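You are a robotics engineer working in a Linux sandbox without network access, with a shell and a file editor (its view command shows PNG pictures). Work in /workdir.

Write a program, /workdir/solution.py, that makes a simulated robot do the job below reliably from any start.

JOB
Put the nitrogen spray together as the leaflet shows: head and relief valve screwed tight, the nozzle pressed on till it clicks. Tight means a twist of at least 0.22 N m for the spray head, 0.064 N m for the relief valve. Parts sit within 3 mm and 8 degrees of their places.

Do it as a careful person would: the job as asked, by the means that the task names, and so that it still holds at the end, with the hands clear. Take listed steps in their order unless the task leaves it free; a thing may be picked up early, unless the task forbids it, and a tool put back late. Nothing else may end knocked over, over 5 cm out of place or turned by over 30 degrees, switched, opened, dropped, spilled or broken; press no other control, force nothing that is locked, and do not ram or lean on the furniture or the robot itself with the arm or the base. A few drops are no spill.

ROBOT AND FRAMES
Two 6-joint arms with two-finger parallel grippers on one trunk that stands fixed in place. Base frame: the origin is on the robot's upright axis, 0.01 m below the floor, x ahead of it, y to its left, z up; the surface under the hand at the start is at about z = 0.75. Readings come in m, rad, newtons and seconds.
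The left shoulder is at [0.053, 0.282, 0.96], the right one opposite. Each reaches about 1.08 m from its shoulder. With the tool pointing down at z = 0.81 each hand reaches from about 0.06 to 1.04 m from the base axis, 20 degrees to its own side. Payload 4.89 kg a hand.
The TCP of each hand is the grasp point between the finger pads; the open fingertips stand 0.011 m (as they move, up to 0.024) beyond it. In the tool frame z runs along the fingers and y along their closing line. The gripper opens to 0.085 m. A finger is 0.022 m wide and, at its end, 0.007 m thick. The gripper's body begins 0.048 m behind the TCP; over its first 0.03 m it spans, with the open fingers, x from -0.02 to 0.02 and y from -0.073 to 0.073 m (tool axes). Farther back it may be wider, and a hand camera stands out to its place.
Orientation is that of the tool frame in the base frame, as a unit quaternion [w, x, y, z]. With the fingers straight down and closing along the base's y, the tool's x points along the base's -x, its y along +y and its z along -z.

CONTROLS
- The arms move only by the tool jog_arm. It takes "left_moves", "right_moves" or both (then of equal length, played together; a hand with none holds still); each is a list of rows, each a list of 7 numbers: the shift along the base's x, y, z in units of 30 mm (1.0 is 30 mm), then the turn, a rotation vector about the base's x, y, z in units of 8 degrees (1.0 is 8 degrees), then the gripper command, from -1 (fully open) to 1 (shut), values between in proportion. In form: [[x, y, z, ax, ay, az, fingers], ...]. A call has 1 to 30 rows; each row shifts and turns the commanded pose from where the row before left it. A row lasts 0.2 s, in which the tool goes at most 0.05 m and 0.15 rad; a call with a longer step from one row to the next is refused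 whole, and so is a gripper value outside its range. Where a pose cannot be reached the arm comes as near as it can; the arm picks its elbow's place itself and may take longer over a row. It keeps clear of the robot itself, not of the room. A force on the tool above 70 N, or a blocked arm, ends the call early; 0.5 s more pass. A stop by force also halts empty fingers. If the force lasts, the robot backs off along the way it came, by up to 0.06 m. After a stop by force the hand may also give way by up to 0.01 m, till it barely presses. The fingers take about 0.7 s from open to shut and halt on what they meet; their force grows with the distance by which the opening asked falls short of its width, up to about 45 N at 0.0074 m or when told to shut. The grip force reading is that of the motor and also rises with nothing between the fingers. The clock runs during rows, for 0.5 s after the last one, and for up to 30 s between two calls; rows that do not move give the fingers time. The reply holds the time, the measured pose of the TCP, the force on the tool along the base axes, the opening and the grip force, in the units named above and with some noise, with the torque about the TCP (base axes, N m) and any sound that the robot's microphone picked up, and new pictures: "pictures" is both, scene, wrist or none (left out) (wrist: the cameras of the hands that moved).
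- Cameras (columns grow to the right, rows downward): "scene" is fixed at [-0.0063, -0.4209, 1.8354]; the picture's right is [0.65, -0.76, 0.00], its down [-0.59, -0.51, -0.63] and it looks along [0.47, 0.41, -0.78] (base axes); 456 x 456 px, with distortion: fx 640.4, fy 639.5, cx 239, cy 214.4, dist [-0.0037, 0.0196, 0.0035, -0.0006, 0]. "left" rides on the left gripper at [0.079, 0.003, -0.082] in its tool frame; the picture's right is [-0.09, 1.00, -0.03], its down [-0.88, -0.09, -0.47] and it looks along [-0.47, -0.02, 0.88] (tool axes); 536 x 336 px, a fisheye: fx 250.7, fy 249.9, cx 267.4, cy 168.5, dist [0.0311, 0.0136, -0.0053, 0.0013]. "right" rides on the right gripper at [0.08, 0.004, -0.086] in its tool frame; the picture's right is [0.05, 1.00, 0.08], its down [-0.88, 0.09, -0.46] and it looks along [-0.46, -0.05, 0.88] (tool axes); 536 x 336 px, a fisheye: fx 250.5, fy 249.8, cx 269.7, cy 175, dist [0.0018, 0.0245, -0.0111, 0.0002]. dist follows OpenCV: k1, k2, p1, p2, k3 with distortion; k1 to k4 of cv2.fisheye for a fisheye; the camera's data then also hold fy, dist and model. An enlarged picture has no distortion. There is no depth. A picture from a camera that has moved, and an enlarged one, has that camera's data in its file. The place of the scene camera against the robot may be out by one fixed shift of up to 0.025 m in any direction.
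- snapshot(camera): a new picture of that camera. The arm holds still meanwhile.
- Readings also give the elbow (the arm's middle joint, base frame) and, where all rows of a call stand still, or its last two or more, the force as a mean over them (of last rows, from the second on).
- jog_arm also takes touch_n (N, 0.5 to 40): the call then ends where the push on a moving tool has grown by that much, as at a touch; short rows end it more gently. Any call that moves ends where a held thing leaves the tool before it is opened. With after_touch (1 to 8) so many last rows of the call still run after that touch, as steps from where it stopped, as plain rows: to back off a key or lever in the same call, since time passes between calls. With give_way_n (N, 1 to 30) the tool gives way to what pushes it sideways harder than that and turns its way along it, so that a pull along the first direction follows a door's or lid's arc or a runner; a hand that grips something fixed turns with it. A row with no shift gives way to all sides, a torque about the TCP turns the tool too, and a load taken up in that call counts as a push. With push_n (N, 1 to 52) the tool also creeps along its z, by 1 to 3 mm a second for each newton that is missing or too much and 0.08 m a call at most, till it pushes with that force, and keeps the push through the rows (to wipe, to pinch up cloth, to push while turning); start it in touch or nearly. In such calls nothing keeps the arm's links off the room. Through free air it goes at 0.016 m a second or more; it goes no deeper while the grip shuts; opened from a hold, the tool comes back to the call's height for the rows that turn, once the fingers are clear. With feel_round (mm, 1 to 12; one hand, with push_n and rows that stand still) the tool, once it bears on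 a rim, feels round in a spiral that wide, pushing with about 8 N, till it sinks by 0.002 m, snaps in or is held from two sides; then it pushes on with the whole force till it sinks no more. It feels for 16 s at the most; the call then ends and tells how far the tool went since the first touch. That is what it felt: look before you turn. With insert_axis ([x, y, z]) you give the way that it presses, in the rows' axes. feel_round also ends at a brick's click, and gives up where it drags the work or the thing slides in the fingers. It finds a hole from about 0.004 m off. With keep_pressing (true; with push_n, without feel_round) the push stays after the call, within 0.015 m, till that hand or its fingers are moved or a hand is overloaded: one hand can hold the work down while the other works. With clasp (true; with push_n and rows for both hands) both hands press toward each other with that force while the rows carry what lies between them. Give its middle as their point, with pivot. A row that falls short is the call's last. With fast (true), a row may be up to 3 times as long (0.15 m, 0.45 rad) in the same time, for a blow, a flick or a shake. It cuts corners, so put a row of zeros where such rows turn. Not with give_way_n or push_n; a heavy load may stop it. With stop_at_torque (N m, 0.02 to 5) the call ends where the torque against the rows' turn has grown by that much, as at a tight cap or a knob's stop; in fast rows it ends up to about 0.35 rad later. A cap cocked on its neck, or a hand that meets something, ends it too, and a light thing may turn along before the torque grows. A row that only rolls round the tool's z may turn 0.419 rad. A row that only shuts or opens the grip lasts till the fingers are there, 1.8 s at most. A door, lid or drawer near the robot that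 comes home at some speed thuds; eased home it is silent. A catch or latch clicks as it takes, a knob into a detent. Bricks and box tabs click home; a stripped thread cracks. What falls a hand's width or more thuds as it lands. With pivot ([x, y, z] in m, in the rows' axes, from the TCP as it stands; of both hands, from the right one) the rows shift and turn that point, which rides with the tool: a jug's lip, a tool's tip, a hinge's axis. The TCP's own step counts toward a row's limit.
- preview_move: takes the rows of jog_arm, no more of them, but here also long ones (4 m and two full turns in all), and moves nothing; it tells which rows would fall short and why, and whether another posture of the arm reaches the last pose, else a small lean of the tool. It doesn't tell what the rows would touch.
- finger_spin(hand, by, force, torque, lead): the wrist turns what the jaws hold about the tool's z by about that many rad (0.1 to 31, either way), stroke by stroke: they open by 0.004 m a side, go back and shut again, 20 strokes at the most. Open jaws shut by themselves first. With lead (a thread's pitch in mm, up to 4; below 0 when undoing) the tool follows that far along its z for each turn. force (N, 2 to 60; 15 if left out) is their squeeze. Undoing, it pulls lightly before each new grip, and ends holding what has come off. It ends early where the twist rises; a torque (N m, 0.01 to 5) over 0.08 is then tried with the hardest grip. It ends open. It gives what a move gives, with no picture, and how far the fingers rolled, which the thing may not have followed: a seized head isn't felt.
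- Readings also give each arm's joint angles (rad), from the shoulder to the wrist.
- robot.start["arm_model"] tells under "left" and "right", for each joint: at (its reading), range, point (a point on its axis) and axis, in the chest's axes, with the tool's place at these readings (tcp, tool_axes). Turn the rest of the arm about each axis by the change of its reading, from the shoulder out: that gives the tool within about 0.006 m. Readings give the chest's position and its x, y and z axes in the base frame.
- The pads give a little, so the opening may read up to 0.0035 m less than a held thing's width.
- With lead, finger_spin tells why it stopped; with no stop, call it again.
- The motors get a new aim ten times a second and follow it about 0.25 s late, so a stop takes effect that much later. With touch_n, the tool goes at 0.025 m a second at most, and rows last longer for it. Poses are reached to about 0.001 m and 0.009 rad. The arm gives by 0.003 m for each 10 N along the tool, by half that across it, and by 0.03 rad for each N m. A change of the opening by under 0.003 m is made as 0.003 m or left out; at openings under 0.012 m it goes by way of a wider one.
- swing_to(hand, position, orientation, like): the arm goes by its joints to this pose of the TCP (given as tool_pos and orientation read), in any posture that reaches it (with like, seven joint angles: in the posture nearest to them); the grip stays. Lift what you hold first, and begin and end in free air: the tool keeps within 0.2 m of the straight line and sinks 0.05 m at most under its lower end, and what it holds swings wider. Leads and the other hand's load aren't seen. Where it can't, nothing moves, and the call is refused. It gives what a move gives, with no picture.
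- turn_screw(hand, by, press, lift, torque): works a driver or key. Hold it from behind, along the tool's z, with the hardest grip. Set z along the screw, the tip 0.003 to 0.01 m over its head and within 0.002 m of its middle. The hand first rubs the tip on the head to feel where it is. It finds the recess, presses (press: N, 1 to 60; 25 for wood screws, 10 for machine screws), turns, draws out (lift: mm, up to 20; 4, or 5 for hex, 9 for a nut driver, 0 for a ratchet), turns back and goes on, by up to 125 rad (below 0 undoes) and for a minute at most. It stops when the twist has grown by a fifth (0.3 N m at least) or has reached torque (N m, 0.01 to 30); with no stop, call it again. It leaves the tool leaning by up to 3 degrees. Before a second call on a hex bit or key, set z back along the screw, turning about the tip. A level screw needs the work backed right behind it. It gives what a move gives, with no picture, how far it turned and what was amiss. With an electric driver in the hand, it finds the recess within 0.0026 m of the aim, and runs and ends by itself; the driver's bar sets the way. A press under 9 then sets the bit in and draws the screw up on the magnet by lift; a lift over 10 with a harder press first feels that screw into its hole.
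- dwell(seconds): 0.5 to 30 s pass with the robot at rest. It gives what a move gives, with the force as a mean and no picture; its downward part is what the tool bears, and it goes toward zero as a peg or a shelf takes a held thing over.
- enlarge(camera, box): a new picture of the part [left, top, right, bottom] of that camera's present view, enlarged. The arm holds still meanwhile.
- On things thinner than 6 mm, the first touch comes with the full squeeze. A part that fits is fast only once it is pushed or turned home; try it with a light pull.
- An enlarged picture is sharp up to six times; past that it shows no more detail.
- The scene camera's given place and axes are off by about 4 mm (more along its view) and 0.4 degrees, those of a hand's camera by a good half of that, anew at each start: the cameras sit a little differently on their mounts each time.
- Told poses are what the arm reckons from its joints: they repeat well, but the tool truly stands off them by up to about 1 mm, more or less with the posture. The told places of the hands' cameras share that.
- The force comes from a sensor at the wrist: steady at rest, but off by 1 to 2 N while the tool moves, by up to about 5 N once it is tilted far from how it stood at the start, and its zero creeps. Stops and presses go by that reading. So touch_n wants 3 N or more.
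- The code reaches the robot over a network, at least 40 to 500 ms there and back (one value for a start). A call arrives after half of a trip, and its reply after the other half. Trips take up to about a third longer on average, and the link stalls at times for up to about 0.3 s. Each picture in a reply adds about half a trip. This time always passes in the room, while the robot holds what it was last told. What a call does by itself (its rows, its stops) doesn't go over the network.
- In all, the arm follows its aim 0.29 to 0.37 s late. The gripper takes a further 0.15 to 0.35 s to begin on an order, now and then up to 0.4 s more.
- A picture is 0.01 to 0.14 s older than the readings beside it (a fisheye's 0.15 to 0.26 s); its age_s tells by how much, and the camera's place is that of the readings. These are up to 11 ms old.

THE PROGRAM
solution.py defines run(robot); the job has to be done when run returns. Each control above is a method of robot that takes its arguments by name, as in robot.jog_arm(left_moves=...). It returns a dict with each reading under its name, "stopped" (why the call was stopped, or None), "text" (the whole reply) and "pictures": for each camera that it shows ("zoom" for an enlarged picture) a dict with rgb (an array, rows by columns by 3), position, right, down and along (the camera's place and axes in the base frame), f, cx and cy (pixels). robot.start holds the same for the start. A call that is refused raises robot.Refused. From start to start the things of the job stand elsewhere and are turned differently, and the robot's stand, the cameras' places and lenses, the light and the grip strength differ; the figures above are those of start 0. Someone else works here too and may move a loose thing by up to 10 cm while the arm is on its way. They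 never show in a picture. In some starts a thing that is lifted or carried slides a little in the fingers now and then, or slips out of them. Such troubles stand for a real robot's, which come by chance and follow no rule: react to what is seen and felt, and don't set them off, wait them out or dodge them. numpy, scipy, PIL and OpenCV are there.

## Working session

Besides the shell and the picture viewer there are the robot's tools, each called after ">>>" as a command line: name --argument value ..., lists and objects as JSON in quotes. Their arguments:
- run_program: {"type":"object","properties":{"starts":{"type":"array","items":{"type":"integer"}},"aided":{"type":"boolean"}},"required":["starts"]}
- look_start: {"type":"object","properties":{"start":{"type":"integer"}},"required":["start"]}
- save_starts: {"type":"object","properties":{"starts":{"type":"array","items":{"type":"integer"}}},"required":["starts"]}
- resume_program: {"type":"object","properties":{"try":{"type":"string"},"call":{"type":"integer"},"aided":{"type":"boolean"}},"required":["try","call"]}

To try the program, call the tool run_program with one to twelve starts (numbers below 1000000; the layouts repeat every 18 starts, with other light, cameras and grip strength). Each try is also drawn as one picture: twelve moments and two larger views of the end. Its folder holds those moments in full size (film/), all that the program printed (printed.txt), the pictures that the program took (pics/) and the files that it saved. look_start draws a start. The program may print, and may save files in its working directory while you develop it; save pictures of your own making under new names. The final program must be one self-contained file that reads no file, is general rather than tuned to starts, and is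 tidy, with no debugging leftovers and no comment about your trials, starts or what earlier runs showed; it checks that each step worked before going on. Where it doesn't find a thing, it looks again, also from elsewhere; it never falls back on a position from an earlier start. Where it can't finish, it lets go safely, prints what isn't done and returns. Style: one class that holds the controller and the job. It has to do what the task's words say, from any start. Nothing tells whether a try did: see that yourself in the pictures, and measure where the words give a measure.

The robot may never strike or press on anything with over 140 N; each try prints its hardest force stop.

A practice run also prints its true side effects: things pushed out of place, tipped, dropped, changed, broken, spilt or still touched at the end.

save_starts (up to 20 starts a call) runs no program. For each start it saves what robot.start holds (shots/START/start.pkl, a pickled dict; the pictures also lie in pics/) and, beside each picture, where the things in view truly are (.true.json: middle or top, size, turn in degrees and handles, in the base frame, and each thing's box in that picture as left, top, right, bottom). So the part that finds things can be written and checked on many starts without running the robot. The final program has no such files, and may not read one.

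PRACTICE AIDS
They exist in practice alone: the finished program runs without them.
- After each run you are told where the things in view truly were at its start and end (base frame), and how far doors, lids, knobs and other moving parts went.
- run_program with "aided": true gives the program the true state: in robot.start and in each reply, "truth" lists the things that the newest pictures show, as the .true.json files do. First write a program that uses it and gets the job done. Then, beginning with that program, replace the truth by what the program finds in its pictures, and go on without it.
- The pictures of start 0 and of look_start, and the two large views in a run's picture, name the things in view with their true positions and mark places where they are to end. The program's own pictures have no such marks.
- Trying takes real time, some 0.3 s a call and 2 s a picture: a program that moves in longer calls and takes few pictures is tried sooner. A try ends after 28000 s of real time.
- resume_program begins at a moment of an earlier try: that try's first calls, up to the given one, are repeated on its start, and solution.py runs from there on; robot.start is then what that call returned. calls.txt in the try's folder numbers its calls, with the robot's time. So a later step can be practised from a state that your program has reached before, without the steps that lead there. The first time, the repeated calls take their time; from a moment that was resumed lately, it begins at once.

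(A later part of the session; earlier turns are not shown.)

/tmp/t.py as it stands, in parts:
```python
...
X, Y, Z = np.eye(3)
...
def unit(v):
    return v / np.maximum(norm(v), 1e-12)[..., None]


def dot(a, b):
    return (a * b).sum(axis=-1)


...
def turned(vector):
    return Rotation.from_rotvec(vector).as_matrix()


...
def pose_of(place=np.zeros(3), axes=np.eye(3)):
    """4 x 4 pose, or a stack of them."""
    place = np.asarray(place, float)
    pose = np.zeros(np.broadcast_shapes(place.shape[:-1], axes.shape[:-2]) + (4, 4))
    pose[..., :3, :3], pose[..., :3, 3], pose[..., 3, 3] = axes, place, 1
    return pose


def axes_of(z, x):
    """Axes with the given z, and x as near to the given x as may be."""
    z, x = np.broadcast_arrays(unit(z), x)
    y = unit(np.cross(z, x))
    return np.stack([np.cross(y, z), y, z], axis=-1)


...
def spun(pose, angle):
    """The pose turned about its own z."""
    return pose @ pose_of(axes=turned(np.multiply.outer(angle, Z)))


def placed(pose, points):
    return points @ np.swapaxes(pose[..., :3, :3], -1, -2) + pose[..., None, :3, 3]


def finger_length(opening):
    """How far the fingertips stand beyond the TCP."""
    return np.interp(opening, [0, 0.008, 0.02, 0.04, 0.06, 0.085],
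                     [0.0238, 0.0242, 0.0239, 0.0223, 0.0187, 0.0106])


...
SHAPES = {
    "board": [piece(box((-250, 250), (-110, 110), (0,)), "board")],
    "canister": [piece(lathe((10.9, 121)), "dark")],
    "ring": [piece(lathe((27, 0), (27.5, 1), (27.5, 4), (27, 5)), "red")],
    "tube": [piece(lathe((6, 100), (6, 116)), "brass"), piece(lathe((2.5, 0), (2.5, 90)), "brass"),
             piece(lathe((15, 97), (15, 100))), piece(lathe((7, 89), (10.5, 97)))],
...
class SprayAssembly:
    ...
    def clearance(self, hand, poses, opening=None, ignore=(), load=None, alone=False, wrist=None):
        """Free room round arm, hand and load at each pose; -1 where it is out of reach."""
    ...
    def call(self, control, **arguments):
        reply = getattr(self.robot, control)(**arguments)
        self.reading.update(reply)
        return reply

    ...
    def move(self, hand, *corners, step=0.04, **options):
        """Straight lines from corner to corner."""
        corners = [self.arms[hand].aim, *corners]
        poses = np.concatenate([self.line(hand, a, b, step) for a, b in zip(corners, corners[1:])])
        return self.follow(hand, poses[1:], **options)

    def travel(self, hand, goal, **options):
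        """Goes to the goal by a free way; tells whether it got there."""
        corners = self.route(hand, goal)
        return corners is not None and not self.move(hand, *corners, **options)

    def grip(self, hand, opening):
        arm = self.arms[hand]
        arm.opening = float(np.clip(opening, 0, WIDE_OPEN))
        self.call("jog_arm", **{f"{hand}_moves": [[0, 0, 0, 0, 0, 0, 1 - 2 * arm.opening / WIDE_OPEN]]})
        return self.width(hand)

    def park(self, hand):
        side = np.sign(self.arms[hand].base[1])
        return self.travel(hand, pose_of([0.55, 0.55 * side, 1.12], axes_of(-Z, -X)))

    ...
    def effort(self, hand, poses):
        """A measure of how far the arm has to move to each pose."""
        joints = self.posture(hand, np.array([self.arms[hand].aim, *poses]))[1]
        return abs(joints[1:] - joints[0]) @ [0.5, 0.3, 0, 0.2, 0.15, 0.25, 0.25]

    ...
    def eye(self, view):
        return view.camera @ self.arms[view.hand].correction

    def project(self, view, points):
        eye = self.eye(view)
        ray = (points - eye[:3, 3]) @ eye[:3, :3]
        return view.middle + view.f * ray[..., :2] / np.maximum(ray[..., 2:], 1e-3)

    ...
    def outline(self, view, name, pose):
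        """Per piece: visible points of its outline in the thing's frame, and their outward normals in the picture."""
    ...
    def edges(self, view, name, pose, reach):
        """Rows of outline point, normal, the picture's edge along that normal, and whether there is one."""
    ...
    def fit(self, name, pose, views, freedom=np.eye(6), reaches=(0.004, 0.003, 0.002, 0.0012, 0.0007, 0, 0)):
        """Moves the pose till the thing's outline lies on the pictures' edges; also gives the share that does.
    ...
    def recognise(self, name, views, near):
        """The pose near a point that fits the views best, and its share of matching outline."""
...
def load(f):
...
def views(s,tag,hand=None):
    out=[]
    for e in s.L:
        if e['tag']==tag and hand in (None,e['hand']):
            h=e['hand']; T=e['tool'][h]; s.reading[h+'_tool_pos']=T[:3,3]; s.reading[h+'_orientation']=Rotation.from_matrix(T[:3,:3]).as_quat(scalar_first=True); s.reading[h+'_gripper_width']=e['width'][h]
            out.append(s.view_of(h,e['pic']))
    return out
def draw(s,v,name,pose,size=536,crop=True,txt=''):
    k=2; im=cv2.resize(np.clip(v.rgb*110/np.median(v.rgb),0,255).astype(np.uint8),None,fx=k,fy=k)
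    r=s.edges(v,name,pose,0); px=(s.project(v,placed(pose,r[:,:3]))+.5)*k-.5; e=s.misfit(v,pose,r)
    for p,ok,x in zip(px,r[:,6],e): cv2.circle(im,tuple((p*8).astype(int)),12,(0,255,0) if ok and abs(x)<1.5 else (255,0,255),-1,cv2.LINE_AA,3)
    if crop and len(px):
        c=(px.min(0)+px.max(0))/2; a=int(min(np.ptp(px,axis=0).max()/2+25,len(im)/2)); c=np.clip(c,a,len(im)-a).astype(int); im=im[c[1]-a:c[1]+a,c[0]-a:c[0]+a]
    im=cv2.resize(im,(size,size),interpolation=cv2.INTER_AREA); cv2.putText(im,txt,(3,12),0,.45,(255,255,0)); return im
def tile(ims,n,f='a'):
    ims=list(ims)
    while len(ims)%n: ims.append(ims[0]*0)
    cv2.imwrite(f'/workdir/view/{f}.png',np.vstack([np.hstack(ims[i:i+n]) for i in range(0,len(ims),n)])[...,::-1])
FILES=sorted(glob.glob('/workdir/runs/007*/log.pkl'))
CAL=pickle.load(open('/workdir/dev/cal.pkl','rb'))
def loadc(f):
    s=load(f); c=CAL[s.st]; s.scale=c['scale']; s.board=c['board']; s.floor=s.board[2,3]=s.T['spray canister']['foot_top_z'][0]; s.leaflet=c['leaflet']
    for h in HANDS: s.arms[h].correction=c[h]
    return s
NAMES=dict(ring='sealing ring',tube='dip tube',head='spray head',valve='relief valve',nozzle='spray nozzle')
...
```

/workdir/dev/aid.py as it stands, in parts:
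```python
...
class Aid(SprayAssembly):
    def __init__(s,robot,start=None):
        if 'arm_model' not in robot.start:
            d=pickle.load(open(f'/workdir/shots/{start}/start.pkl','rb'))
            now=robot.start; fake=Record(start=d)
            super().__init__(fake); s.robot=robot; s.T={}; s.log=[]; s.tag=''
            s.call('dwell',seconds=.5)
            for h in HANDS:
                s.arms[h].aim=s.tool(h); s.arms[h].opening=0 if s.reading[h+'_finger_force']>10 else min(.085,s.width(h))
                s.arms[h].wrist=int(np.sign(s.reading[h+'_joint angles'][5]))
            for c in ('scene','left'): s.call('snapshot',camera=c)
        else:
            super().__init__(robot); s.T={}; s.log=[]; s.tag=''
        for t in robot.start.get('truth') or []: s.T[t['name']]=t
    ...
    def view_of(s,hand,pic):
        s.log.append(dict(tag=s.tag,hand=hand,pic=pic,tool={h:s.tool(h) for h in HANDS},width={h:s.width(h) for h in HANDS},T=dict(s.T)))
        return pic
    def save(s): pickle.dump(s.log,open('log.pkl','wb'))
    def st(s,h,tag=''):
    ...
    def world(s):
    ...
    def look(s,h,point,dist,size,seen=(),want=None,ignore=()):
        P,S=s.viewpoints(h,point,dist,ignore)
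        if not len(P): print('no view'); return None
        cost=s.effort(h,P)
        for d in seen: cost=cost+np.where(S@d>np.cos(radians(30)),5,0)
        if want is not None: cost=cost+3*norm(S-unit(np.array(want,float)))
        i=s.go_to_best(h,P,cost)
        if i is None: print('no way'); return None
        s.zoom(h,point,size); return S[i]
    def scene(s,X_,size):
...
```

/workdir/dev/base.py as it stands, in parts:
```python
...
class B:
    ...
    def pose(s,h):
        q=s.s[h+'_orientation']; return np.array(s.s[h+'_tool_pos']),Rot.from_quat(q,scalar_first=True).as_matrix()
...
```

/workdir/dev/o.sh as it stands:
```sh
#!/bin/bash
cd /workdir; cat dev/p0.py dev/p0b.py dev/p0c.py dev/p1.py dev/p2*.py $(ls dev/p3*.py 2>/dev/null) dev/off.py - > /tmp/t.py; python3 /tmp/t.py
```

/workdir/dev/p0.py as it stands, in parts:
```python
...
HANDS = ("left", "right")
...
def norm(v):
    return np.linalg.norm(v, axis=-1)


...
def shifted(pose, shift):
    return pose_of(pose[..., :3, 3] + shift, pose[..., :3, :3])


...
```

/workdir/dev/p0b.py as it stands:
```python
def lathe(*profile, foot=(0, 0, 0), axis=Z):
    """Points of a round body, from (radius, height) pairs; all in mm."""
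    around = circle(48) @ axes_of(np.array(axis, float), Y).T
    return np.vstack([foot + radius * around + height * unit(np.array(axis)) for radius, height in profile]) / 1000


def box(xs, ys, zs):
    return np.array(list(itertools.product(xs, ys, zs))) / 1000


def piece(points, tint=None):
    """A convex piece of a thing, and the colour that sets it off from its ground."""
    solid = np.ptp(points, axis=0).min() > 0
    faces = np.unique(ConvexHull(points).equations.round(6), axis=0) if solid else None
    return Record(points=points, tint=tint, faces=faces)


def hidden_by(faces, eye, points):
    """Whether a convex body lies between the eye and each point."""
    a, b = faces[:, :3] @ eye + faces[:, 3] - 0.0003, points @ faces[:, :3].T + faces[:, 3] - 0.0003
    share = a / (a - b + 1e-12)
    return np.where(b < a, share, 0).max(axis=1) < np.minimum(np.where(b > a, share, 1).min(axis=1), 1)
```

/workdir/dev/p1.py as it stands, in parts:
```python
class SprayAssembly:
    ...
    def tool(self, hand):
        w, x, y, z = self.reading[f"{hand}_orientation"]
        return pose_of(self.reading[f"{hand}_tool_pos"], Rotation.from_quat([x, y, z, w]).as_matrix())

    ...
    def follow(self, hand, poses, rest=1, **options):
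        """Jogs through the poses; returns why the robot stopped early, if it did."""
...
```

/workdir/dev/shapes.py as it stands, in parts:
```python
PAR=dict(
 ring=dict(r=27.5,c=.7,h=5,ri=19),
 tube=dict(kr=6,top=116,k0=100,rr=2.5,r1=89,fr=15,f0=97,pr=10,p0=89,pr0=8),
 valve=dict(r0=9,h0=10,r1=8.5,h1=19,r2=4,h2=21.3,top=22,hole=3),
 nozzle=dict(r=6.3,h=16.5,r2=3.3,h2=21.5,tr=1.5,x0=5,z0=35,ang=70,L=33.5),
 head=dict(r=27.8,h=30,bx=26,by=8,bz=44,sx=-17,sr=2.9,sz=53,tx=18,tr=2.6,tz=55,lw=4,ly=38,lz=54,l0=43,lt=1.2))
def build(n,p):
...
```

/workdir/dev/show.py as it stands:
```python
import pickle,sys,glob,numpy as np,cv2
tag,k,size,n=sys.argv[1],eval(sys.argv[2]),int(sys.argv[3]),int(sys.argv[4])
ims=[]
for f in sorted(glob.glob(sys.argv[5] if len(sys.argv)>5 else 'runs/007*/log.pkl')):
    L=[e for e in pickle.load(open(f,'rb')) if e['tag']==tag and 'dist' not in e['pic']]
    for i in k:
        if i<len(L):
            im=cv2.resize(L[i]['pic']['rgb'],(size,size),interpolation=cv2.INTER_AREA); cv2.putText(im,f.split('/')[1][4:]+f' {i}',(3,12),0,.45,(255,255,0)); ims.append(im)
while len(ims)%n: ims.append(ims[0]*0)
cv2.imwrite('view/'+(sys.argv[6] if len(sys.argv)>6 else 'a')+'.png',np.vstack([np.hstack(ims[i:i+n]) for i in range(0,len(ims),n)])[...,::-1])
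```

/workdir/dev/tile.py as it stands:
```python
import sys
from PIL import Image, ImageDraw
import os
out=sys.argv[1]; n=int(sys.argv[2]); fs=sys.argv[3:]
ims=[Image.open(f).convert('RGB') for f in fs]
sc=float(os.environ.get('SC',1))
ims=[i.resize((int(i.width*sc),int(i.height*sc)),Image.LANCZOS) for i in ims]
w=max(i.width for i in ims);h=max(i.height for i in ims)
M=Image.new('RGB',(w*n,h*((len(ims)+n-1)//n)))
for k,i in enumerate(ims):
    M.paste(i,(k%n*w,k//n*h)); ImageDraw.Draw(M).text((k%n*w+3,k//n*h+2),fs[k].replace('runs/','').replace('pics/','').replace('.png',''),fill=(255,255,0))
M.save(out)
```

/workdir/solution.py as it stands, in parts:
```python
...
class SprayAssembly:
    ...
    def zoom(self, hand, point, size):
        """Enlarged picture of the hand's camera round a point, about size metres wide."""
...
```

View /workdir/view/a.png

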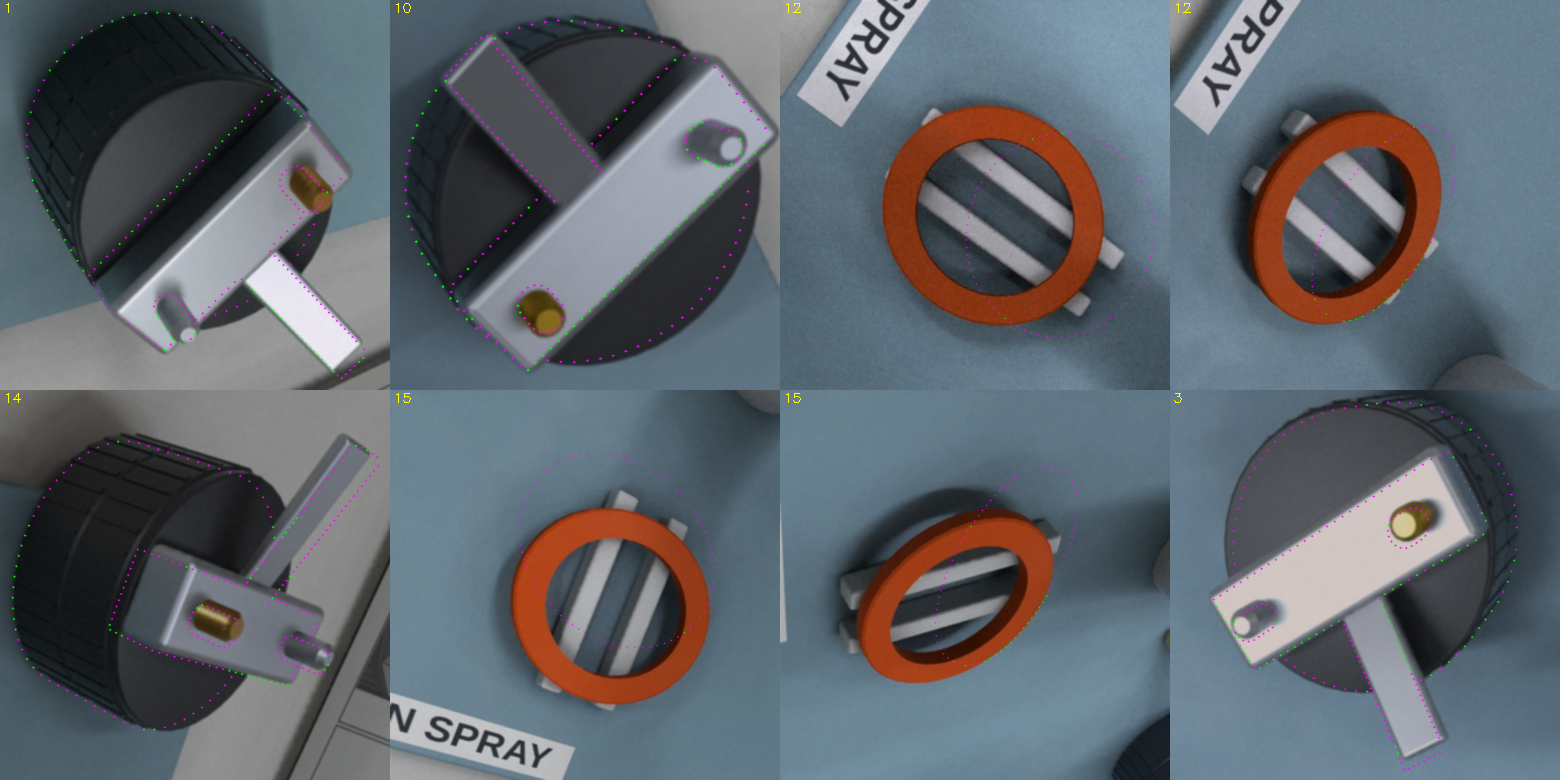

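```bash
cd /workdir; cat > dev/t_shape.py <<'E'
POSE=pickle.load(open('dev/pose.pkl','rb'))
for n in sys.argv[1:] or NAMES:
    D=[]
    for f in FILES:
        s=loadc(f); V=views(s,NAMES[n]); T=s.T[NAMES[n]]; s.L=None
        if n in('head','tube') and s.st==15: continue
        p=POSE[s.st,n][0]
        if n=='head': p=spun(pose_of([*T['centre'][:2],T['foot_top_z'][0]]),radians(T['yaw']))@pose_of([0,-.005,0])
        if n=='ring': p=pose_of([*T['centre'][:2],T['foot_top_z'][0]])
        D.append([s,V,p,0])
    keys=list(PAR[n]); x=np.array([PAR[n][k] for k in keys],float)
    for it,reach in enumerate((.002,.0015,.0015,.001,.001,.0007,0,0,0)):
        SHAPES[n]=build(n,dict(zip(keys,x))); var=[build(n,dict(zip(keys,x+.02*e))) for e in np.eye(len(x))]
        H=np.eye(len(x))*20; g=np.zeros(len(x))
        for d in D:
            s,V,p,_=d; p,sh=s.fit(n,p,V,reaches=(.002,reach,reach) if it==0 else (reach,reach)); d[2:]=p,sh
            J=[];E=[];W=[]
            for v in V:
                rows=s.edges(v,n,p,reach); k=0
                for part,pts,nor in s.outline(v,n,p):
                    r=rows[k:k+len(pts)]; k+=len(pts); i=[q is part for q in SHAPES[n]].index(True)
                    P=s.project(v,placed(p,s.scale*part.points)); px=s.project(v,placed(p,pts))
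                    # two supporting points
                    loop=cv2.convexHull(np.float32(P),returnPoints=False)[:,0]; loop=np.append(loop,loop[0]); sides=np.diff(P[loop],axis=0); nn=unit(sides@[[0,-1],[1,0]]); j=(nor@nn.T).argmax(1)
                    t=np.clip(dot(px-P[loop[j]],sides[j])/np.maximum(dot(sides[j],sides[j]),1e-9),0,1)[:,None]
                    def at(pp): return s.scale*(pp[loop[j]]*(1-t)+pp[loop[j+1]]*t)
                    def val(pp,pose=p): return dot(nor,s.project(v,placed(pose,at(pp))))
                    b=val(part.points)
                    Jp=[(val(q[i].points)-b)/.02 for q in var]
                    Jq=[(val(part.points,p@pose_of(e[:3]*1e-5,turned(e[3:]*1e-3)))-b)*100 for e in np.eye(6)]
                    e=b-r[:,5]; J.append(np.array(Jp+Jq).T); E.append(e); W.append(r[:,6]/(1+(e/max(1,1500*reach))**2))
            J=np.vstack(J);E=np.concatenate(E);W=np.concatenate(W); A=J.T*W@J; b=J.T@(W*E); m=len(x)
            K=A[:m,m:]@inv(A[m:,m:]+1e-3*np.eye(6)); H+=A[:m,:m]-K@A[m:,:m]; g+=b[:m]-K@b[m:]
        x=x-1.3*np.linalg.solve(H,g)
    PAR[n]={k:round(float(a),2) for k,a in zip(keys,x)}; print(n,PAR[n]); print('  ',[round(d[3],2) for d in D])
    SHAPES[n]=build(n,PAR[n])
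    for d in D: POSE[d[0].st,n]=(d[2],d[3])
    tile([draw(d[0],d[1][i%3],n,d[2],390,txt=str(d[0].st)) for i,d in enumerate(D[:4])],4,n)
pickle.dump(POSE,open('dev/pose_true.pkl','wb'))
E
cat dev/shapes.py dev/t_shape.py | dev/o.sh; python3 dev/tile.py view/a.png 1 view/tube.png view/head.png view/valve.png view/nozzle.png
```

```text
ring {'r': 27.48, 'c': 0.4, 'h': 4.49, 'ri': 19.0}
   [0.88, 0.91, 0.87, 0.96, 0.75, 0.88, 0.94, 0.83, 0.93, 0.78, 0.74, 0.59]
tube {'kr': 6.24, 'top': 115.5, 'k0': 100.67, 'rr': 2.78, 'r1': 89.0, 'fr': 14.77, 'f0': 98.06, 'pr': 10.35, 'p0': 88.87, 'pr0': 8.46}
   [0.63, 0.55, 0.88, 0.88, 0.89, 0.91, 0.92, 0.91, 0.85, 0.66, 0.87]
head {'r': 28.24, 'h': 32.82, 'bx': 25.95, 'by': 7.75, 'bz': 45.36, 'sx': -17.98, 'sr': 2.92, 'sz': 54.28, 'tx': 18.01, 'tr': 2.9, 'tz': 55.14, 'lw': 4.46, 'ly': 37.1, 'lz': 51.88, 'l0': 41.99, 'lt': 0.24}
   [0.71, 0.67, 0.59, 0.59, 0.67, 0.65, 0.66, 0.61, 0.66, 0.64, 0.55]
valve {'r0': 9.32, 'h0': 10.13, 'r1': 8.8, 'h1': 18.81, 'r2': 5.48, 'h2': 20.72, 'top': 22.3, 'hole': 3.22}
   [0.77, 0.69, 0.5, 0.8, 0.8, 0.77, 0.69, 0.61, 0.7, 0.72, 0.67, 0.6]
nozzle {'r': 6.29, 'h': 17.86, 'r2': 2.86, 'h2': 21.79, 'tr': 0.5, 'x0': 3.91, 'z0': 35.18, 'ang': 71.53, 'L': 33.94}
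   [0.81, 0.6, 0.81, 0.62, 0.71, 0.65, 0.84, 0.64, 0.69, 0.87, 0.75, 0.84]
```

View /workdir/view/a.png

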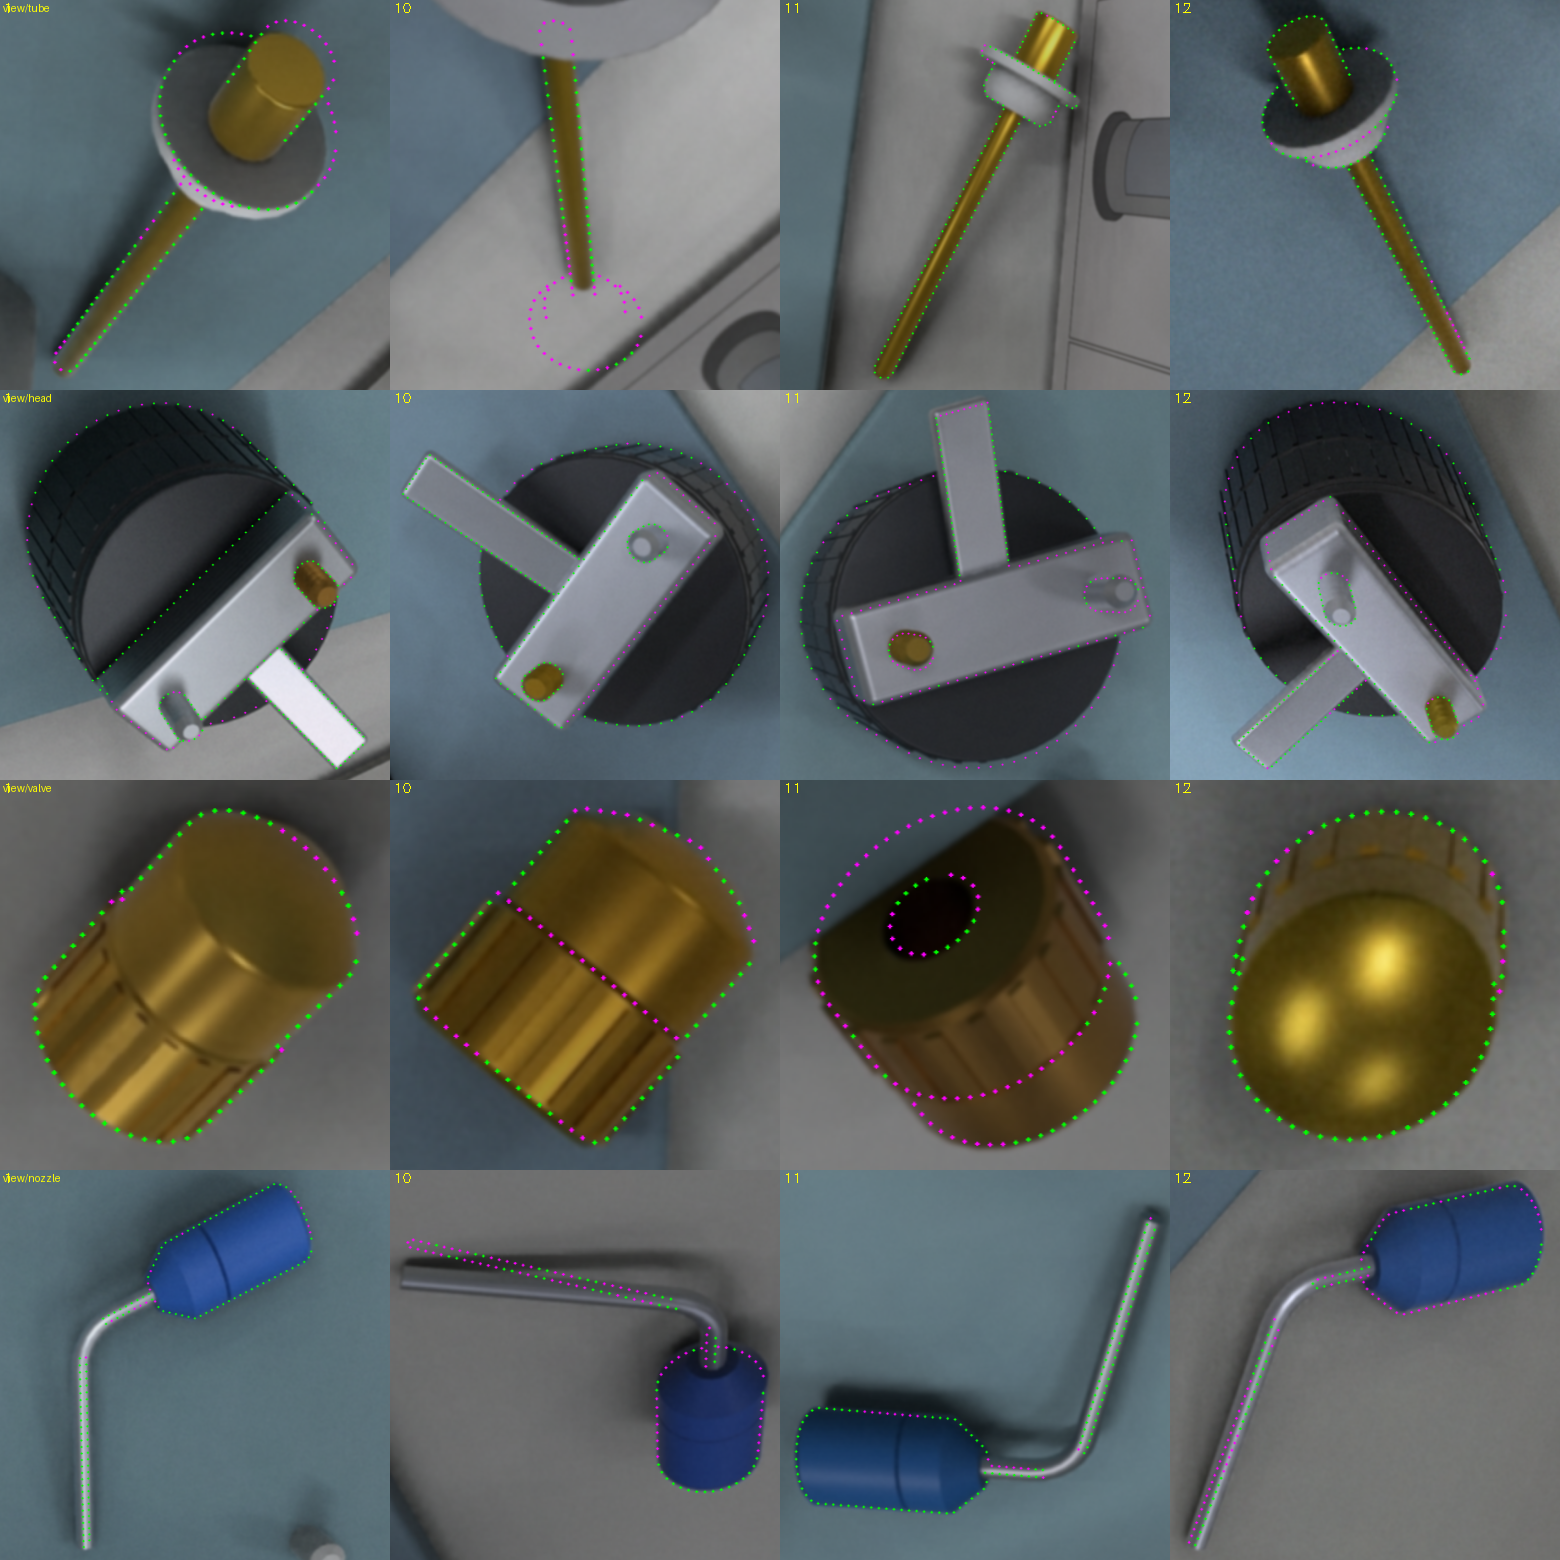

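```bash
cd /workdir; cat > dev/p0c.py <<'E'
# Things at their largest size, each upright on its own origin.
SHAPES = {
    "board": [piece(box((-250, 250), (-110, 110), (0,)), "board")],
    "canister": [piece(lathe((10.9, 121)), "dark")],
    "ring": [piece(lathe((27, 0.2), (27.5, 0.7), (27.5, 4.3), (27, 4.8)), "red")],
    "tube": [piece(lathe((1.7, 0), (2.8, 1), (2.8, 89)), "brass"), piece(lathe((6.25, 100.7), (6.25, 115.5)), "brass"),
             piece(lathe((14.8, 98), (14.8, 100.7))), piece(lathe((8.5, 89), (10.35, 91), (10.35, 98)))],
    "head": [piece(lathe((28.2, 0), (28.2, 31.3), (26.7, 32.8)), "dark"), piece(box((-26, 26), (-7.8, 7.8), (33.2, 45.4))),
             piece(lathe((2.9, 45.8), (2.9, 53.3), (2, 54.3), foot=(-18, 0, 0)), "brass"),
             piece(lathe((2.9, 45.8), (2.9, 54.1), (2, 55.1), foot=(18, 0, 0))),
             piece(np.vstack([box((-4.5, 4.5), (7,), (41.7, 42.3)), box((-4.5, 4.5), (37.1,), (51.6, 52.2))]))],
    "valve": [piece(lathe((8.6, 0), (9.3, 0.7), (9.1, 10), (8.8, 18.8), (5.5, 20.8), (0, 22.3)), "brass"),
              piece(lathe((3.2, -0.35)))],
    "nozzle": [piece(lathe((5.7, 0), (6.3, 0.6), (6.3, 17.6), (3, 21.8)), "blue"),
               piece(lathe((1.4, 20), (1.4, 30))),
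               piece(lathe((1.4, 2), (1.4, 34), foot=(3.9, 0, 35.2), axis=(0.948, 0, 0.317)))],
}
MIDDLES = {"ring": 0.0025, "tube": 0.045, "head": 0.016, "valve": 0.0105, "nozzle": 0.01}


E
python3 - <<'E'
p=open('/workdir/dev/aid.py').read()
p=p.replace("""        return pic
    def save""","""        return pic if hand=='scene' or 'dist' in pic else super().view_of(hand,pic)
    def cal(s,st):
        c=pickle.load(open('/workdir/dev/cal.pkl','rb'))[st]; s.scale=c['scale']; s.board=c['board']
        for h in HANDS: s.arms[h].correction=c[h]; s.arms[h].white=c['white'][h]
        for k,v in c['T'].items(): s.T.setdefault(k,v)
        s.byaw=radians(c['T']['spray canister']['yaw']); s.foot0=np.array([*c['T']['spray canister']['centre'][:2],c['T']['spray canister']['foot_top_z'][0]])
        s.world(); s.floor=s.zb; s.solids['canister']=s.solids.pop('can')
    def settle(s,h,goal,n=6,tol=.0003):
        for k in range(n):
            e=goal[:3,3]-s.tool(h)[:3,3]
            if norm(e[:2])<tol: break
            s.follow(h,[shifted(s.arms[h].aim,e)],rest=2)
        print('settle',k,(goal[:3,3]-s.tool(h)[:3,3])*1000)
    def find(s,h,n,c=None,k=3):
        N=dict(ring='sealing ring',tube='dip tube',head='spray head',valve='relief valve',nozzle='spray nozzle')
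        c=s.c(N[n]) if c is None else c; seen=[]; V=[]
        for i in range(k):
            d=s.look(h,c,.2,.15 if n=='tube' else .09,seen,ignore=(n,))
            if d is not None: seen.append(d); V.append(s.last)
        if n=='head':
            T=s.T[N[n]]; p,sh=s.fit(n,spun(pose_of([*T['centre'][:2],T['foot_top_z'][0]]),radians(T['yaw']))@pose_of([0,-.005,0]),V)
        elif n=='ring': p,sh=s.fit(n,pose_of(c-.0025*Z),V)
        else: p,sh=s.recognise(n,V,c)
        print('found',n,p[:3,3],p[:3,2],round(sh,2),s.T[N[n]]); return p
    def save""").replace("s.zoom(h,point,size); return","s.last=s.zoom(h,point,size); return")
open('/workdir/dev/aid.py','w').write(p)
E
dev/o.sh <<'E'
for f in FILES:
    s=load(f); CAL[s.st]['white']={h:s.arms[h].white for h in HANDS}; CAL[s.st]['T']=s.T
    if s.st in (2,3,10,11): print(s.st,{k:(v['centre'],v.get('yaw')) for k,v in s.T.items() if 'lead' not in k})
pickle.dump(CAL,open('dev/cal.pkl','wb'))
P=pickle.load(open('dev/pose_true.pkl','rb'))
for st in (2,3,10,11):
    for n in ('tube','valve','nozzle'): print(st,n,P[st,n][0][:3,3],P[st,n][0][:3,2])
E
cat > dev/mk.sh <<'E'
#!/bin/bash
cd /workdir; cat dev/p0.py dev/p0b.py dev/p0c.py dev/p1.py dev/p2*.py $(ls dev/p3*.py 2>/dev/null) dev/aid.py - > solution.py; python3 -m py_compile solution.py
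E
chmod +x dev/mk.sh
```

```text
10 {'sealing ring': ([0.81, -0.178, 0.766], 97.0), 'dip tube': ([0.646, -0.122, 0.762], 49.0), 'spray head': ([0.667, -0.045, 0.783], -161.0), 'relief valve': ([0.824, 0.176, 0.764], -22.0), 'spray nozzle': ([0.876, 0.018, 0.752], 176.0), 'nitrogen spray leaflet': ([0.485, -0.063, 0.874], 94.0), 'spray canister': ([0.782, -0.039, 0.814], 95.0), 'nitrogen spray board': ([0.744, -0.042, 0.801], 95.0), 'red plug': ([0.793, 0.588, 0.755], -46.0), 'blue plug': ([0.679, 0.596, 0.754], -150.0), 'black plug': ([0.812, -0.629, 0.755], 3.0)}
11 {'sealing ring': ([0.733, -0.243, 0.751], -102.0), 'dip tube': ([0.553, -0.11, 0.743], 155.0), 'spray head': ([0.638, 0.048, 0.769], 45.0), 'relief valve': ([0.839, 0.032, 0.742], 66.0), 'spray nozzle': ([0.716, 0.024, 0.745], 55.0), 'spray canister': ([0.739, -0.097, 0.801], 83.0), 'nitrogen spray leaflet': ([0.429, -0.069, 0.864], 88.0), 'nitrogen spray board': ([0.699, -0.092, 0.788], 83.0), 'black plug': ([0.67, -0.645, 0.739], 62.0), 'red plug': ([0.883, 0.512, 0.739], -60.0)}
2 {'sealing ring': ([0.76, -0.053, 0.764], 87.0), 'dip tube': ([0.591, -0.068, 0.759], 57.0), 'spray head': ([0.632, 0.172, 0.78], 5.0), 'relief valve': ([0.783, 0.358, 0.755], -14.0), 'spray nozzle': ([0.844, 0.189, 0.751], -120.0), 'nitrogen spray leaflet': ([0.448, 0.04, 0.87], 87.0), 'spray canister': ([0.74, 0.083, 0.811], 92.0), 'nitrogen spray board': ([0.703, 0.082, 0.798], 92.0), 'black plug': ([0.783, -0.541, 0.753], 7.0), 'blue plug': ([0.692, 0.644, 0.753], 142.0), 'red plug': ([0.74, 0.707, 0.753], -35.0), 'yellow plug': ([0.878, -0.498, 0.753], 43.0)}
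3 {'sealing ring': ([0.799, -0.15, 0.761], -81.0), 'dip tube': ([0.666, -0.051, 0.756], 89.0), 'spray head': ([0.724, 0.184, 0.778], -153.0), 'relief valve': ([0.816, 0.156, 0.759], 38.0), 'spray nozzle': ([0.812, 0.207, 0.755], -130.0), 'nitrogen spray leaflet': ([0.477, -0.071, 0.874], 94.0), 'spray canister': ([0.783, -0.005, 0.811], 94.0), 'nitrogen spray board': ([0.744, -0.007, 0.797], 94.0), 'black plug': ([0.772, -0.571, 0.749], -8.0), 'blue plug': ([0.752, 0.573, 0.749], -164.0), 'red plug': ([0.767, 0.619, 0.749], -31.0)}
2 tube [ 0.6391 -0.0926  0.757 ] [-0.8822  0.4693  0.0388]
2 valve [0.7864 0.367  0.7552] [-0.3205 -0.9471  0.0144]
2 nozzle [0.8704 0.1894 0.7528] [-0.8603  0.5092  0.0247]
3 tube [ 0.7242 -0.0544  0.7545] [-0.9976  0.0587  0.0357]
3 valve [0.8226 0.148  0.7595] [-0.5737  0.8189 -0.0164]
3 nozzle [0.8401 0.2036 0.7567] [-0.7721  0.6353  0.0116]
10 tube [ 0.6625 -0.1357  0.7657] [-0.7627  0.614  -0.203 ]
10 valve [0.8186 0.1678 0.7643] [ 0.555   0.8318 -0.0141]
10 nozzle [ 0.8885 -0.0059  0.754 ] [0.0526 0.998  0.0337]
11 tube [ 0.577  -0.0586  0.7354] [-0.4131 -0.9022  0.1242]
11 valve [0.8289 0.0348 0.7415] [ 0.9323 -0.359  -0.0441]
11 nozzle [0.6887 0.0248 0.7461] [ 0.8164 -0.5764  0.0358]
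```

```bash
cd /workdir; cat >> dev/aid.py <<'E'
    def sidehold(s,p,tilt,flip,depth,front,opening):
        a=p[:3,2]; y=unit(np.cross(Z,a)); up=np.cross(a,y); t=radians(tilt)
        z=-np.sin(t)*a-np.cos(t)*up; x=-np.cos(t)*a+np.sin(t)*up
        tip=p[:3,3]+(front+.011*np.cos(t))*a+(.011*np.sin(t)-depth)*up
        return pose_of(tip-finger_length(opening)*z,axes_of(z,flip*x))
    def take(s,h,g,opening,shut=0,back=.04):
        s.grip(h,opening); ok=s.travel(h,shifted(g,back*Z)); print('travel',ok)
        if not ok: raise SystemExit
        s.move(h,g,step=.012,rest=2); s.settle(h,g,3,.0005); s.grip(h,shut); s.st(h,'gripped'); s.move(h,shifted(g,back*Z),step=.012); s.st(h,'lifted')
    def best(s,h,G,targets,ignore,lift=.02):
        P=targets@G; c=s.clearance(h,P,ignore=ignore); c2=s.clearance(h,shifted(P,lift*Z),ignore=ignore); cost=np.where(np.minimum(c,c2)>.015,s.effort(h,P),np.inf); print('clear',c.round(3)); return P[cost.argmin()]
E
dev/mk.sh <<'E'
def run(robot):
    s=Aid(robot,1); s.cal(1); h='left'; k=s.scale
    try:
        s.grip(h,.085); s.park('right')
        p=s.find(h,'tube')
        g=s.sidehold(p,45,1,.008,.1007*k+.001,.012); print(s.clearance(h,g,.03,('tube',)))
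        s.take(h,g,.03); G=inv(p)@g
        s.arms[h].load=np.column_stack([placed(inv(G),np.linspace(0,.1,8)[:,None]*Z),np.full(8,.008)])
        s.move(h,shifted(g,.1*Z),rest=4)
        goal=s.best(h,G,spun(pose_of(s.top+.022*Z),np.arange(24)*pi/12),('canister',))
        print(s.travel(h,goal,rest=5))
        now=s.tool(h)@inv(G); v=s.zoom(h,placed(now,.05*Z[None])[0],.14); q,sh=s.fit('tube',now,[v]); print('inhand',(q-now)[:3,3]*1000,q[:3,2],sh,s.T['dip tube'])
        s.look('right',s.top,.25,.12,ignore=('canister',),want=(0,-1,.6))
        s.move(h,shifted(goal,-.09*Z),step=.01,touch_n=5); s.st(h); s.zoom('right',s.top,.12)
        s.move(h,shifted(goal,-.125*Z),step=.002,touch_n=4); s.st(h); print('depth',(s.tool(h)@inv(G))[2,3]-s.top[2],-.098*k); s.zoom('right',s.top,.12)
        s.grip(h,.03); s.arms[h].load=np.zeros((0,4)); s.move(h,shifted(s.tool(h),.05*Z)); s.zoom('right',s.top,.12); print(s.T['dip tube'],s.T['spray canister'])
        s.park('right')
        p=s.find(h,'head')
        g=p@pose_of([0,0,.008+finger_length(.054)],axes_of(-Z,np.array([Y,-Y]))); g=g[s.effort(h,g).argmin()]
        s.take(h,g,.08,back=.06); G=inv(p)@g; del s.solids['head']
        s.move(h,shifted(g,.17*Z))
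        goal=pose_of(s.top+.03*Z,p[:3,:3])@G; goal=pose_of(goal[:3,3],axes_of(-Z,goal[:3,0])); s.move(h,goal,rest=4); s.settle(h,goal)
        now=s.tool(h)@inv(G); v=s.zoom(h,placed(now,.02*Z[None])[0],.1); q,sh=s.fit('head',now,[v]); print('inhand',(q-now)[:3,3]*1000,q[:3,2],sh,s.T['spray head'])
        s.look('right',s.top,.25,.12,ignore=('canister',),want=(0,-1,.6))
        s.move(h,shifted(goal,-.06*Z),step=.002,touch_n=4); s.st(h); print('depth',(s.tool(h)@inv(G))[2,3]-s.top[2]); s.zoom('right',s.top,.12); print(s.T['spray head'])
    finally: s.save()
E
```

```text
(no output)
```

>>> resume_program --try "005_start1" --call 82 --aided true

```text
start 1: the program crashed; ended at 120 s after 0 calls; force stops 0; side effects: none; picture: runs/008_start1/film.png
truly, at the start (base frame, m): sealing ring middle [0.61, 0.147, 0.751], turned -96.0 degrees; dip tube middle [0.711, 0.182, 0.75], turned -170.0 degrees; spray head middle [0.738, -0.026, 0.767], turned -54.0 degrees; relief valve middle [0.516, 0.036, 0.742], turned 8.0 degrees; spray nozzle middle [0.661, -0.179, 0.745], turned 153.0 degrees; spray canister middle [0.624, 0.007, 0.798], turned -87.0 degrees; blue lead middle [0.681, -0.508, 0.736]; nitrogen spray board middle [0.662, 0.009, 0.785], turned -87.0 degrees; black lead middle [0.644, 0.521, 0.736]
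truly, at the end (base frame, m): sealing ring middle [0.622, 0.007, 0.842], turned -9.0 degrees; dip tube middle [0.705, 0.181, 0.75], turned -171.0 degrees; spray head middle [0.738, -0.026, 0.767], turned -54.0 degrees; relief valve middle [0.516, 0.036, 0.742], turned 8.0 degrees; spray nozzle middle [0.661, -0.179, 0.745], turned 153.0 degrees; spray canister middle [0.622, 0.008, 0.798], turned -88.0 degrees; nitrogen spray board middle [0.662, 0.009, 0.785], turned -87.0 degrees; nitrogen spray leaflet middle [0.915, -0.002, 0.862], turned -79.0 degrees; blue lead middle [0.681, -0.508, 0.736]
Traceback (most recent call last):
  File "solution.py", line 757, in run
    s=Aid(robot,1); s.cal(1); h='left'; k=s.scale
  File "solution.py", line 679, in __init__
    super().__init__(robot); s.T={}; s.log=[]; s.tag=''
    ~~~~~~~~~~~~~~~~^^^^^^^
  File "solution.py", line 176, in __init__
    self.arms = {hand: self.measure_arm(hand) for hand in HANDS}
                       ~~~~~~~~~~~~~~~~^^^^^^
  File "solution.py", line 184, in measure_arm
    model, picture = self.reading["arm_model"][hand], self.reading["pictures"][hand]
                                                      ~~~~~~~~~~~~~~~~~~~~~~~~^^^^^^
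KeyError: 'left'
```

```bash
cd /workdir; sed -i "s/if 'arm_model' not in robot.start:/if robot.start['time_s']>0:/" dev/aid.py solution.py
```

```text
(no output)
```

>>> resume_program --try "005_start1" --call 82 --aided true

```text
start 1: the program ran to its end; ended at 232 s after 56 calls; force stops 0; side effects: cryo head is still touched; picture: runs/009_start1/film.png
truly, at the start (base frame, m): sealing ring middle [0.61, 0.147, 0.751], turned -96.0 degrees; dip tube middle [0.711, 0.182, 0.75], turned -170.0 degrees; spray head middle [0.738, -0.026, 0.767], turned -54.0 degrees; relief valve middle [0.516, 0.036, 0.742], turned 8.0 degrees; spray nozzle middle [0.661, -0.179, 0.745], turned 153.0 degrees; spray canister middle [0.624, 0.007, 0.798], turned -87.0 degrees; blue lead middle [0.681, -0.508, 0.736]; nitrogen spray board middle [0.662, 0.009, 0.785], turned -87.0 degrees; black lead middle [0.644, 0.521, 0.736]
truly, at the end (base frame, m): sealing ring middle [0.623, 0.009, 0.842], turned -13.0 degrees; dip tube middle [0.621, 0.009, 0.817], turned -20.0 degrees; spray head middle [0.626, 0.011, 0.876], turned -55.0 degrees; relief valve middle [0.516, 0.036, 0.742], turned 8.0 degrees; spray nozzle middle [0.661, -0.179, 0.745], turned 153.0 degrees; spray canister middle [0.622, 0.008, 0.798], turned -88.0 degrees; nitrogen spray board middle [0.662, 0.009, 0.785], turned -87.0 degrees; nitrogen spray leaflet middle [0.915, -0.002, 0.862], turned -79.0 degrees; blue lead middle [0.681, -0.508, 0.736]
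24 41.1
lifted t 155.8 [0.6882 0.2422 0.8162] yaw -73.8 err [-0.4614 -0.3081  0.7553] F [-0.5, 2.6, -1.7] T [-0.41, -0.06, -0.03] w 0.0124 41.0
clear [ 0.107 -1.    -1.    -1.    -1.    -1.    -1.     0.107  0.107  0.107  0.107  0.107  0.107  0.107  0.107  0.107  0.107  0.107  0.107  0.107  0.107  0.107  0.107  0.107]
True
inhand [ 0.6981 -2.3278 -1.0254] [ 0.0064 -0.0178  0.9998] 0.9160449455301936 {'name': 'dip tube', 'centre': [0.622, 0.008, 0.932], 'size': [0.028, 0.028, 0.11], 'yaw': -20.0, 'tilt': 1, 'foot_top_z': [0.877, 0.987]}
 t 174.2 [0.6162 0.0243 0.9088] yaw 110.2 err [-0.1136  0.471   0.517 ] F [-1.2, 3.0, -0.5] T [-0.32, -0.08, 0.01] w 0.012 40.9
STOP stopped in row 16 (left hand): the force on the tool changed by as much as was asked; the commanded pose now lies on the row's line, as far along as the tool got
 t 178.3 [0.6163 0.024  0.8838] yaw 109.8 err [0. 0. 0.] F [-0.7, 2.6, 0.4] T [-0.28, -0.05, -0.03] w 0.012 40.6
depth -0.09248580264544604 -0.092904
{'name': 'dip tube', 'centre': [0.622, 0.007, 0.817], 'size': [0.028, 0.028, 0.11], 'yaw': -21.0, 'tilt': 0, 'foot_top_z': [0.762, 0.872]} {'name': 'spray canister', 'centre': [0.622, 0.008, 0.798], 'size': [0.064, 0.064, 0.115], 'yaw': -88.0, 'tilt': 0, 'foot_top_z': [0.741, 0.855]}
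found head [ 0.7336 -0.029   0.7411] [-0.0024 -0.0044  1.    ] 0.56 {'name': 'spray head', 'centre': [0.738, -0.026, 0.767], 'size': [0.053, 0.063, 0.053], 'yaw': -54.0, 'tilt': 0, 'foot_top_z': [0.741, 0.794]}
travel True
settle 1 [ 0.2978 -0.1915  0.4404]
gripped t 206.7 [ 0.7331 -0.0288  0.7689] yaw 36.0 err [-0.0957  1.0829 -0.3808] F [0.0, 0.4, 0.5] T [-0.09, 0.0, 0.0] w 0.0528 40.2
lifted t 208.6 [ 0.7337 -0.0282  0.8283] yaw 35.9 err [ 0.2022  0.8915 -0.5404] F [0.3, -0.2, -1.0] T [0.01, 0.04, -0.02] w 0.0528 40.9
settle 5 [-0.3658 -0.322   0.0797]
inhand [-0.1181  0.1497 -0.5112] [0.0049 0.0083 1.    ] 0.6876203864960578 {'name': 'spray head', 'centre': [0.627, 0.011, 0.911], 'size': [0.053, 0.063, 0.053], 'yaw': -55.0, 'tilt': 0, 'foot_top_z': [0.885, 0.938]}
STOP stopped in row 21 (left hand): the force on the tool changed by as much as was asked; the commanded pose now lies on the row's line, as far along as the tool got
 t 231.2 [0.6211 0.0083 0.8775] yaw 35.9 err [0. 0. 0.] F [-0.5, 0.4, 1.9] T [-0.03, 0.03, -0.02] w 0.0528 39.8
depth -0.005279721997057951
{'name': 'spray head', 'centre': [0.626, 0.011, 0.876], 'size': [0.053, 0.063, 0.053], 'yaw': -55.0, 'tilt': 0, 'foot_top_z': [0.849, 0.902]}
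```

```bash
cd /workdir; head -c 1500 runs/009_start1/printed.txt; tail -3 runs/009_start1/calls.txt | cut -c1-200; python3 dev/show.py "" "range(3,15)" 260 6 'runs/009*/log.pkl'
dev/mk.sh <<'E'
def run(robot):
    s=Aid(robot,1); s.cal(1); h='left'; k=s.scale
    try:
        print(s.reading['left_joint angles'])
        for i in range(6):
            s.move(h,spun(s.tool(h),radians(30)),step=.03,rest=3,push_n=8,stop_at_torque=.3); s.st(h)
        s.zoom('right',s.top,.12); print(s.T['spray head'],s.T['spray canister'])
        for i in range(3):
            r=s.call('finger_spin',hand=h,by=6.28,force=20,lead=2,torque=.06); s.st(h)
            s.zoom('right',s.top,.12); print(s.T['spray head'],s.T['spray canister'])
    finally: s.save()
E
```

```text
found tube [0.7205 0.1288 0.743 ] [-0.2677  0.9547  0.1299] 0.75 {'name': 'dip tube', 'centre': [0.705, 0.181, 0.75], 'size': [0.028, 0.028, 0.11], 'yaw': -171.0, 'tilt': 83, 'foot_top_z': [0.723, 0.777]}
[0.0365]
travel True
settle 2 [ 0.2614  0.3081 -0.5553]
gripped t 154.0 [0.6884 0.2422 0.776 ] yaw -73.8 err [-0.7843  0.2757  0.7658] F [-1.2, 2.4, -1.1] T [-0.34, -0.14, 0.05] w 0.0124 41.1
lifted t 155.8 [0.6882 0.2422 0.8162] yaw -73.8 err [-0.4614 -0.3081  0.7553] F [-0.5, 2.6, -1.7] T [-0.41, -0.06, -0.03] w 0.0124 41.0
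clear [ 0.107 -1.    -1.    -1.    -1.    -1.    -1.     0.107  0.107  0.107  0.107  0.107  0.107  0.107  0.107  0.107  0.107  0.107  0.107  0.107  0.107  0.107  0.107  0.107]
True
inhand [ 0.6981 -2.3278 -1.0254] [ 0.0064 -0.0178  0.9998] 0.9160449455301936 {'name': 'dip tube', 'centre': [0.622, 0.008, 0.932], 'size': [0.028, 0.028, 0.11], 'yaw': -20.0, 'tilt': 1, 'foot_top_z': [0.877, 0.987]}
 t 174.2 [0.6162 0.0243 0.9088] yaw 110.2 err [-0.1136  0.471   0.517 ] F [-1.2, 3.0, -0.5] T [-0.32, -0.08, 0.01] w 0.012 40.9
STOP stopped in row 16 (left hand): the force on the tool changed by as much as was asked; the commanded pose now lies on the row's line, as far along as the tool got
 t 178.3 [0.6163 0.024  0.8838] yaw 109.8 err [0. 0. 0.] F [-0.7, 2.6, 0.4] T [-0.28, -0.05, -0.03] w 0.012 40.6
depth -0.09248580264544604 -0.092904
{'name': 'dip tube', 'centre': [0.622, 0.007, 0.817], 'size': [0.028, 0.028, 0.11], 'yaw': -21.0, 'tilt': 0, 'foot_top_z': [136 226.3 s enlarge
137 231.2 s jog_arm
138 231.4 s enlarge
```

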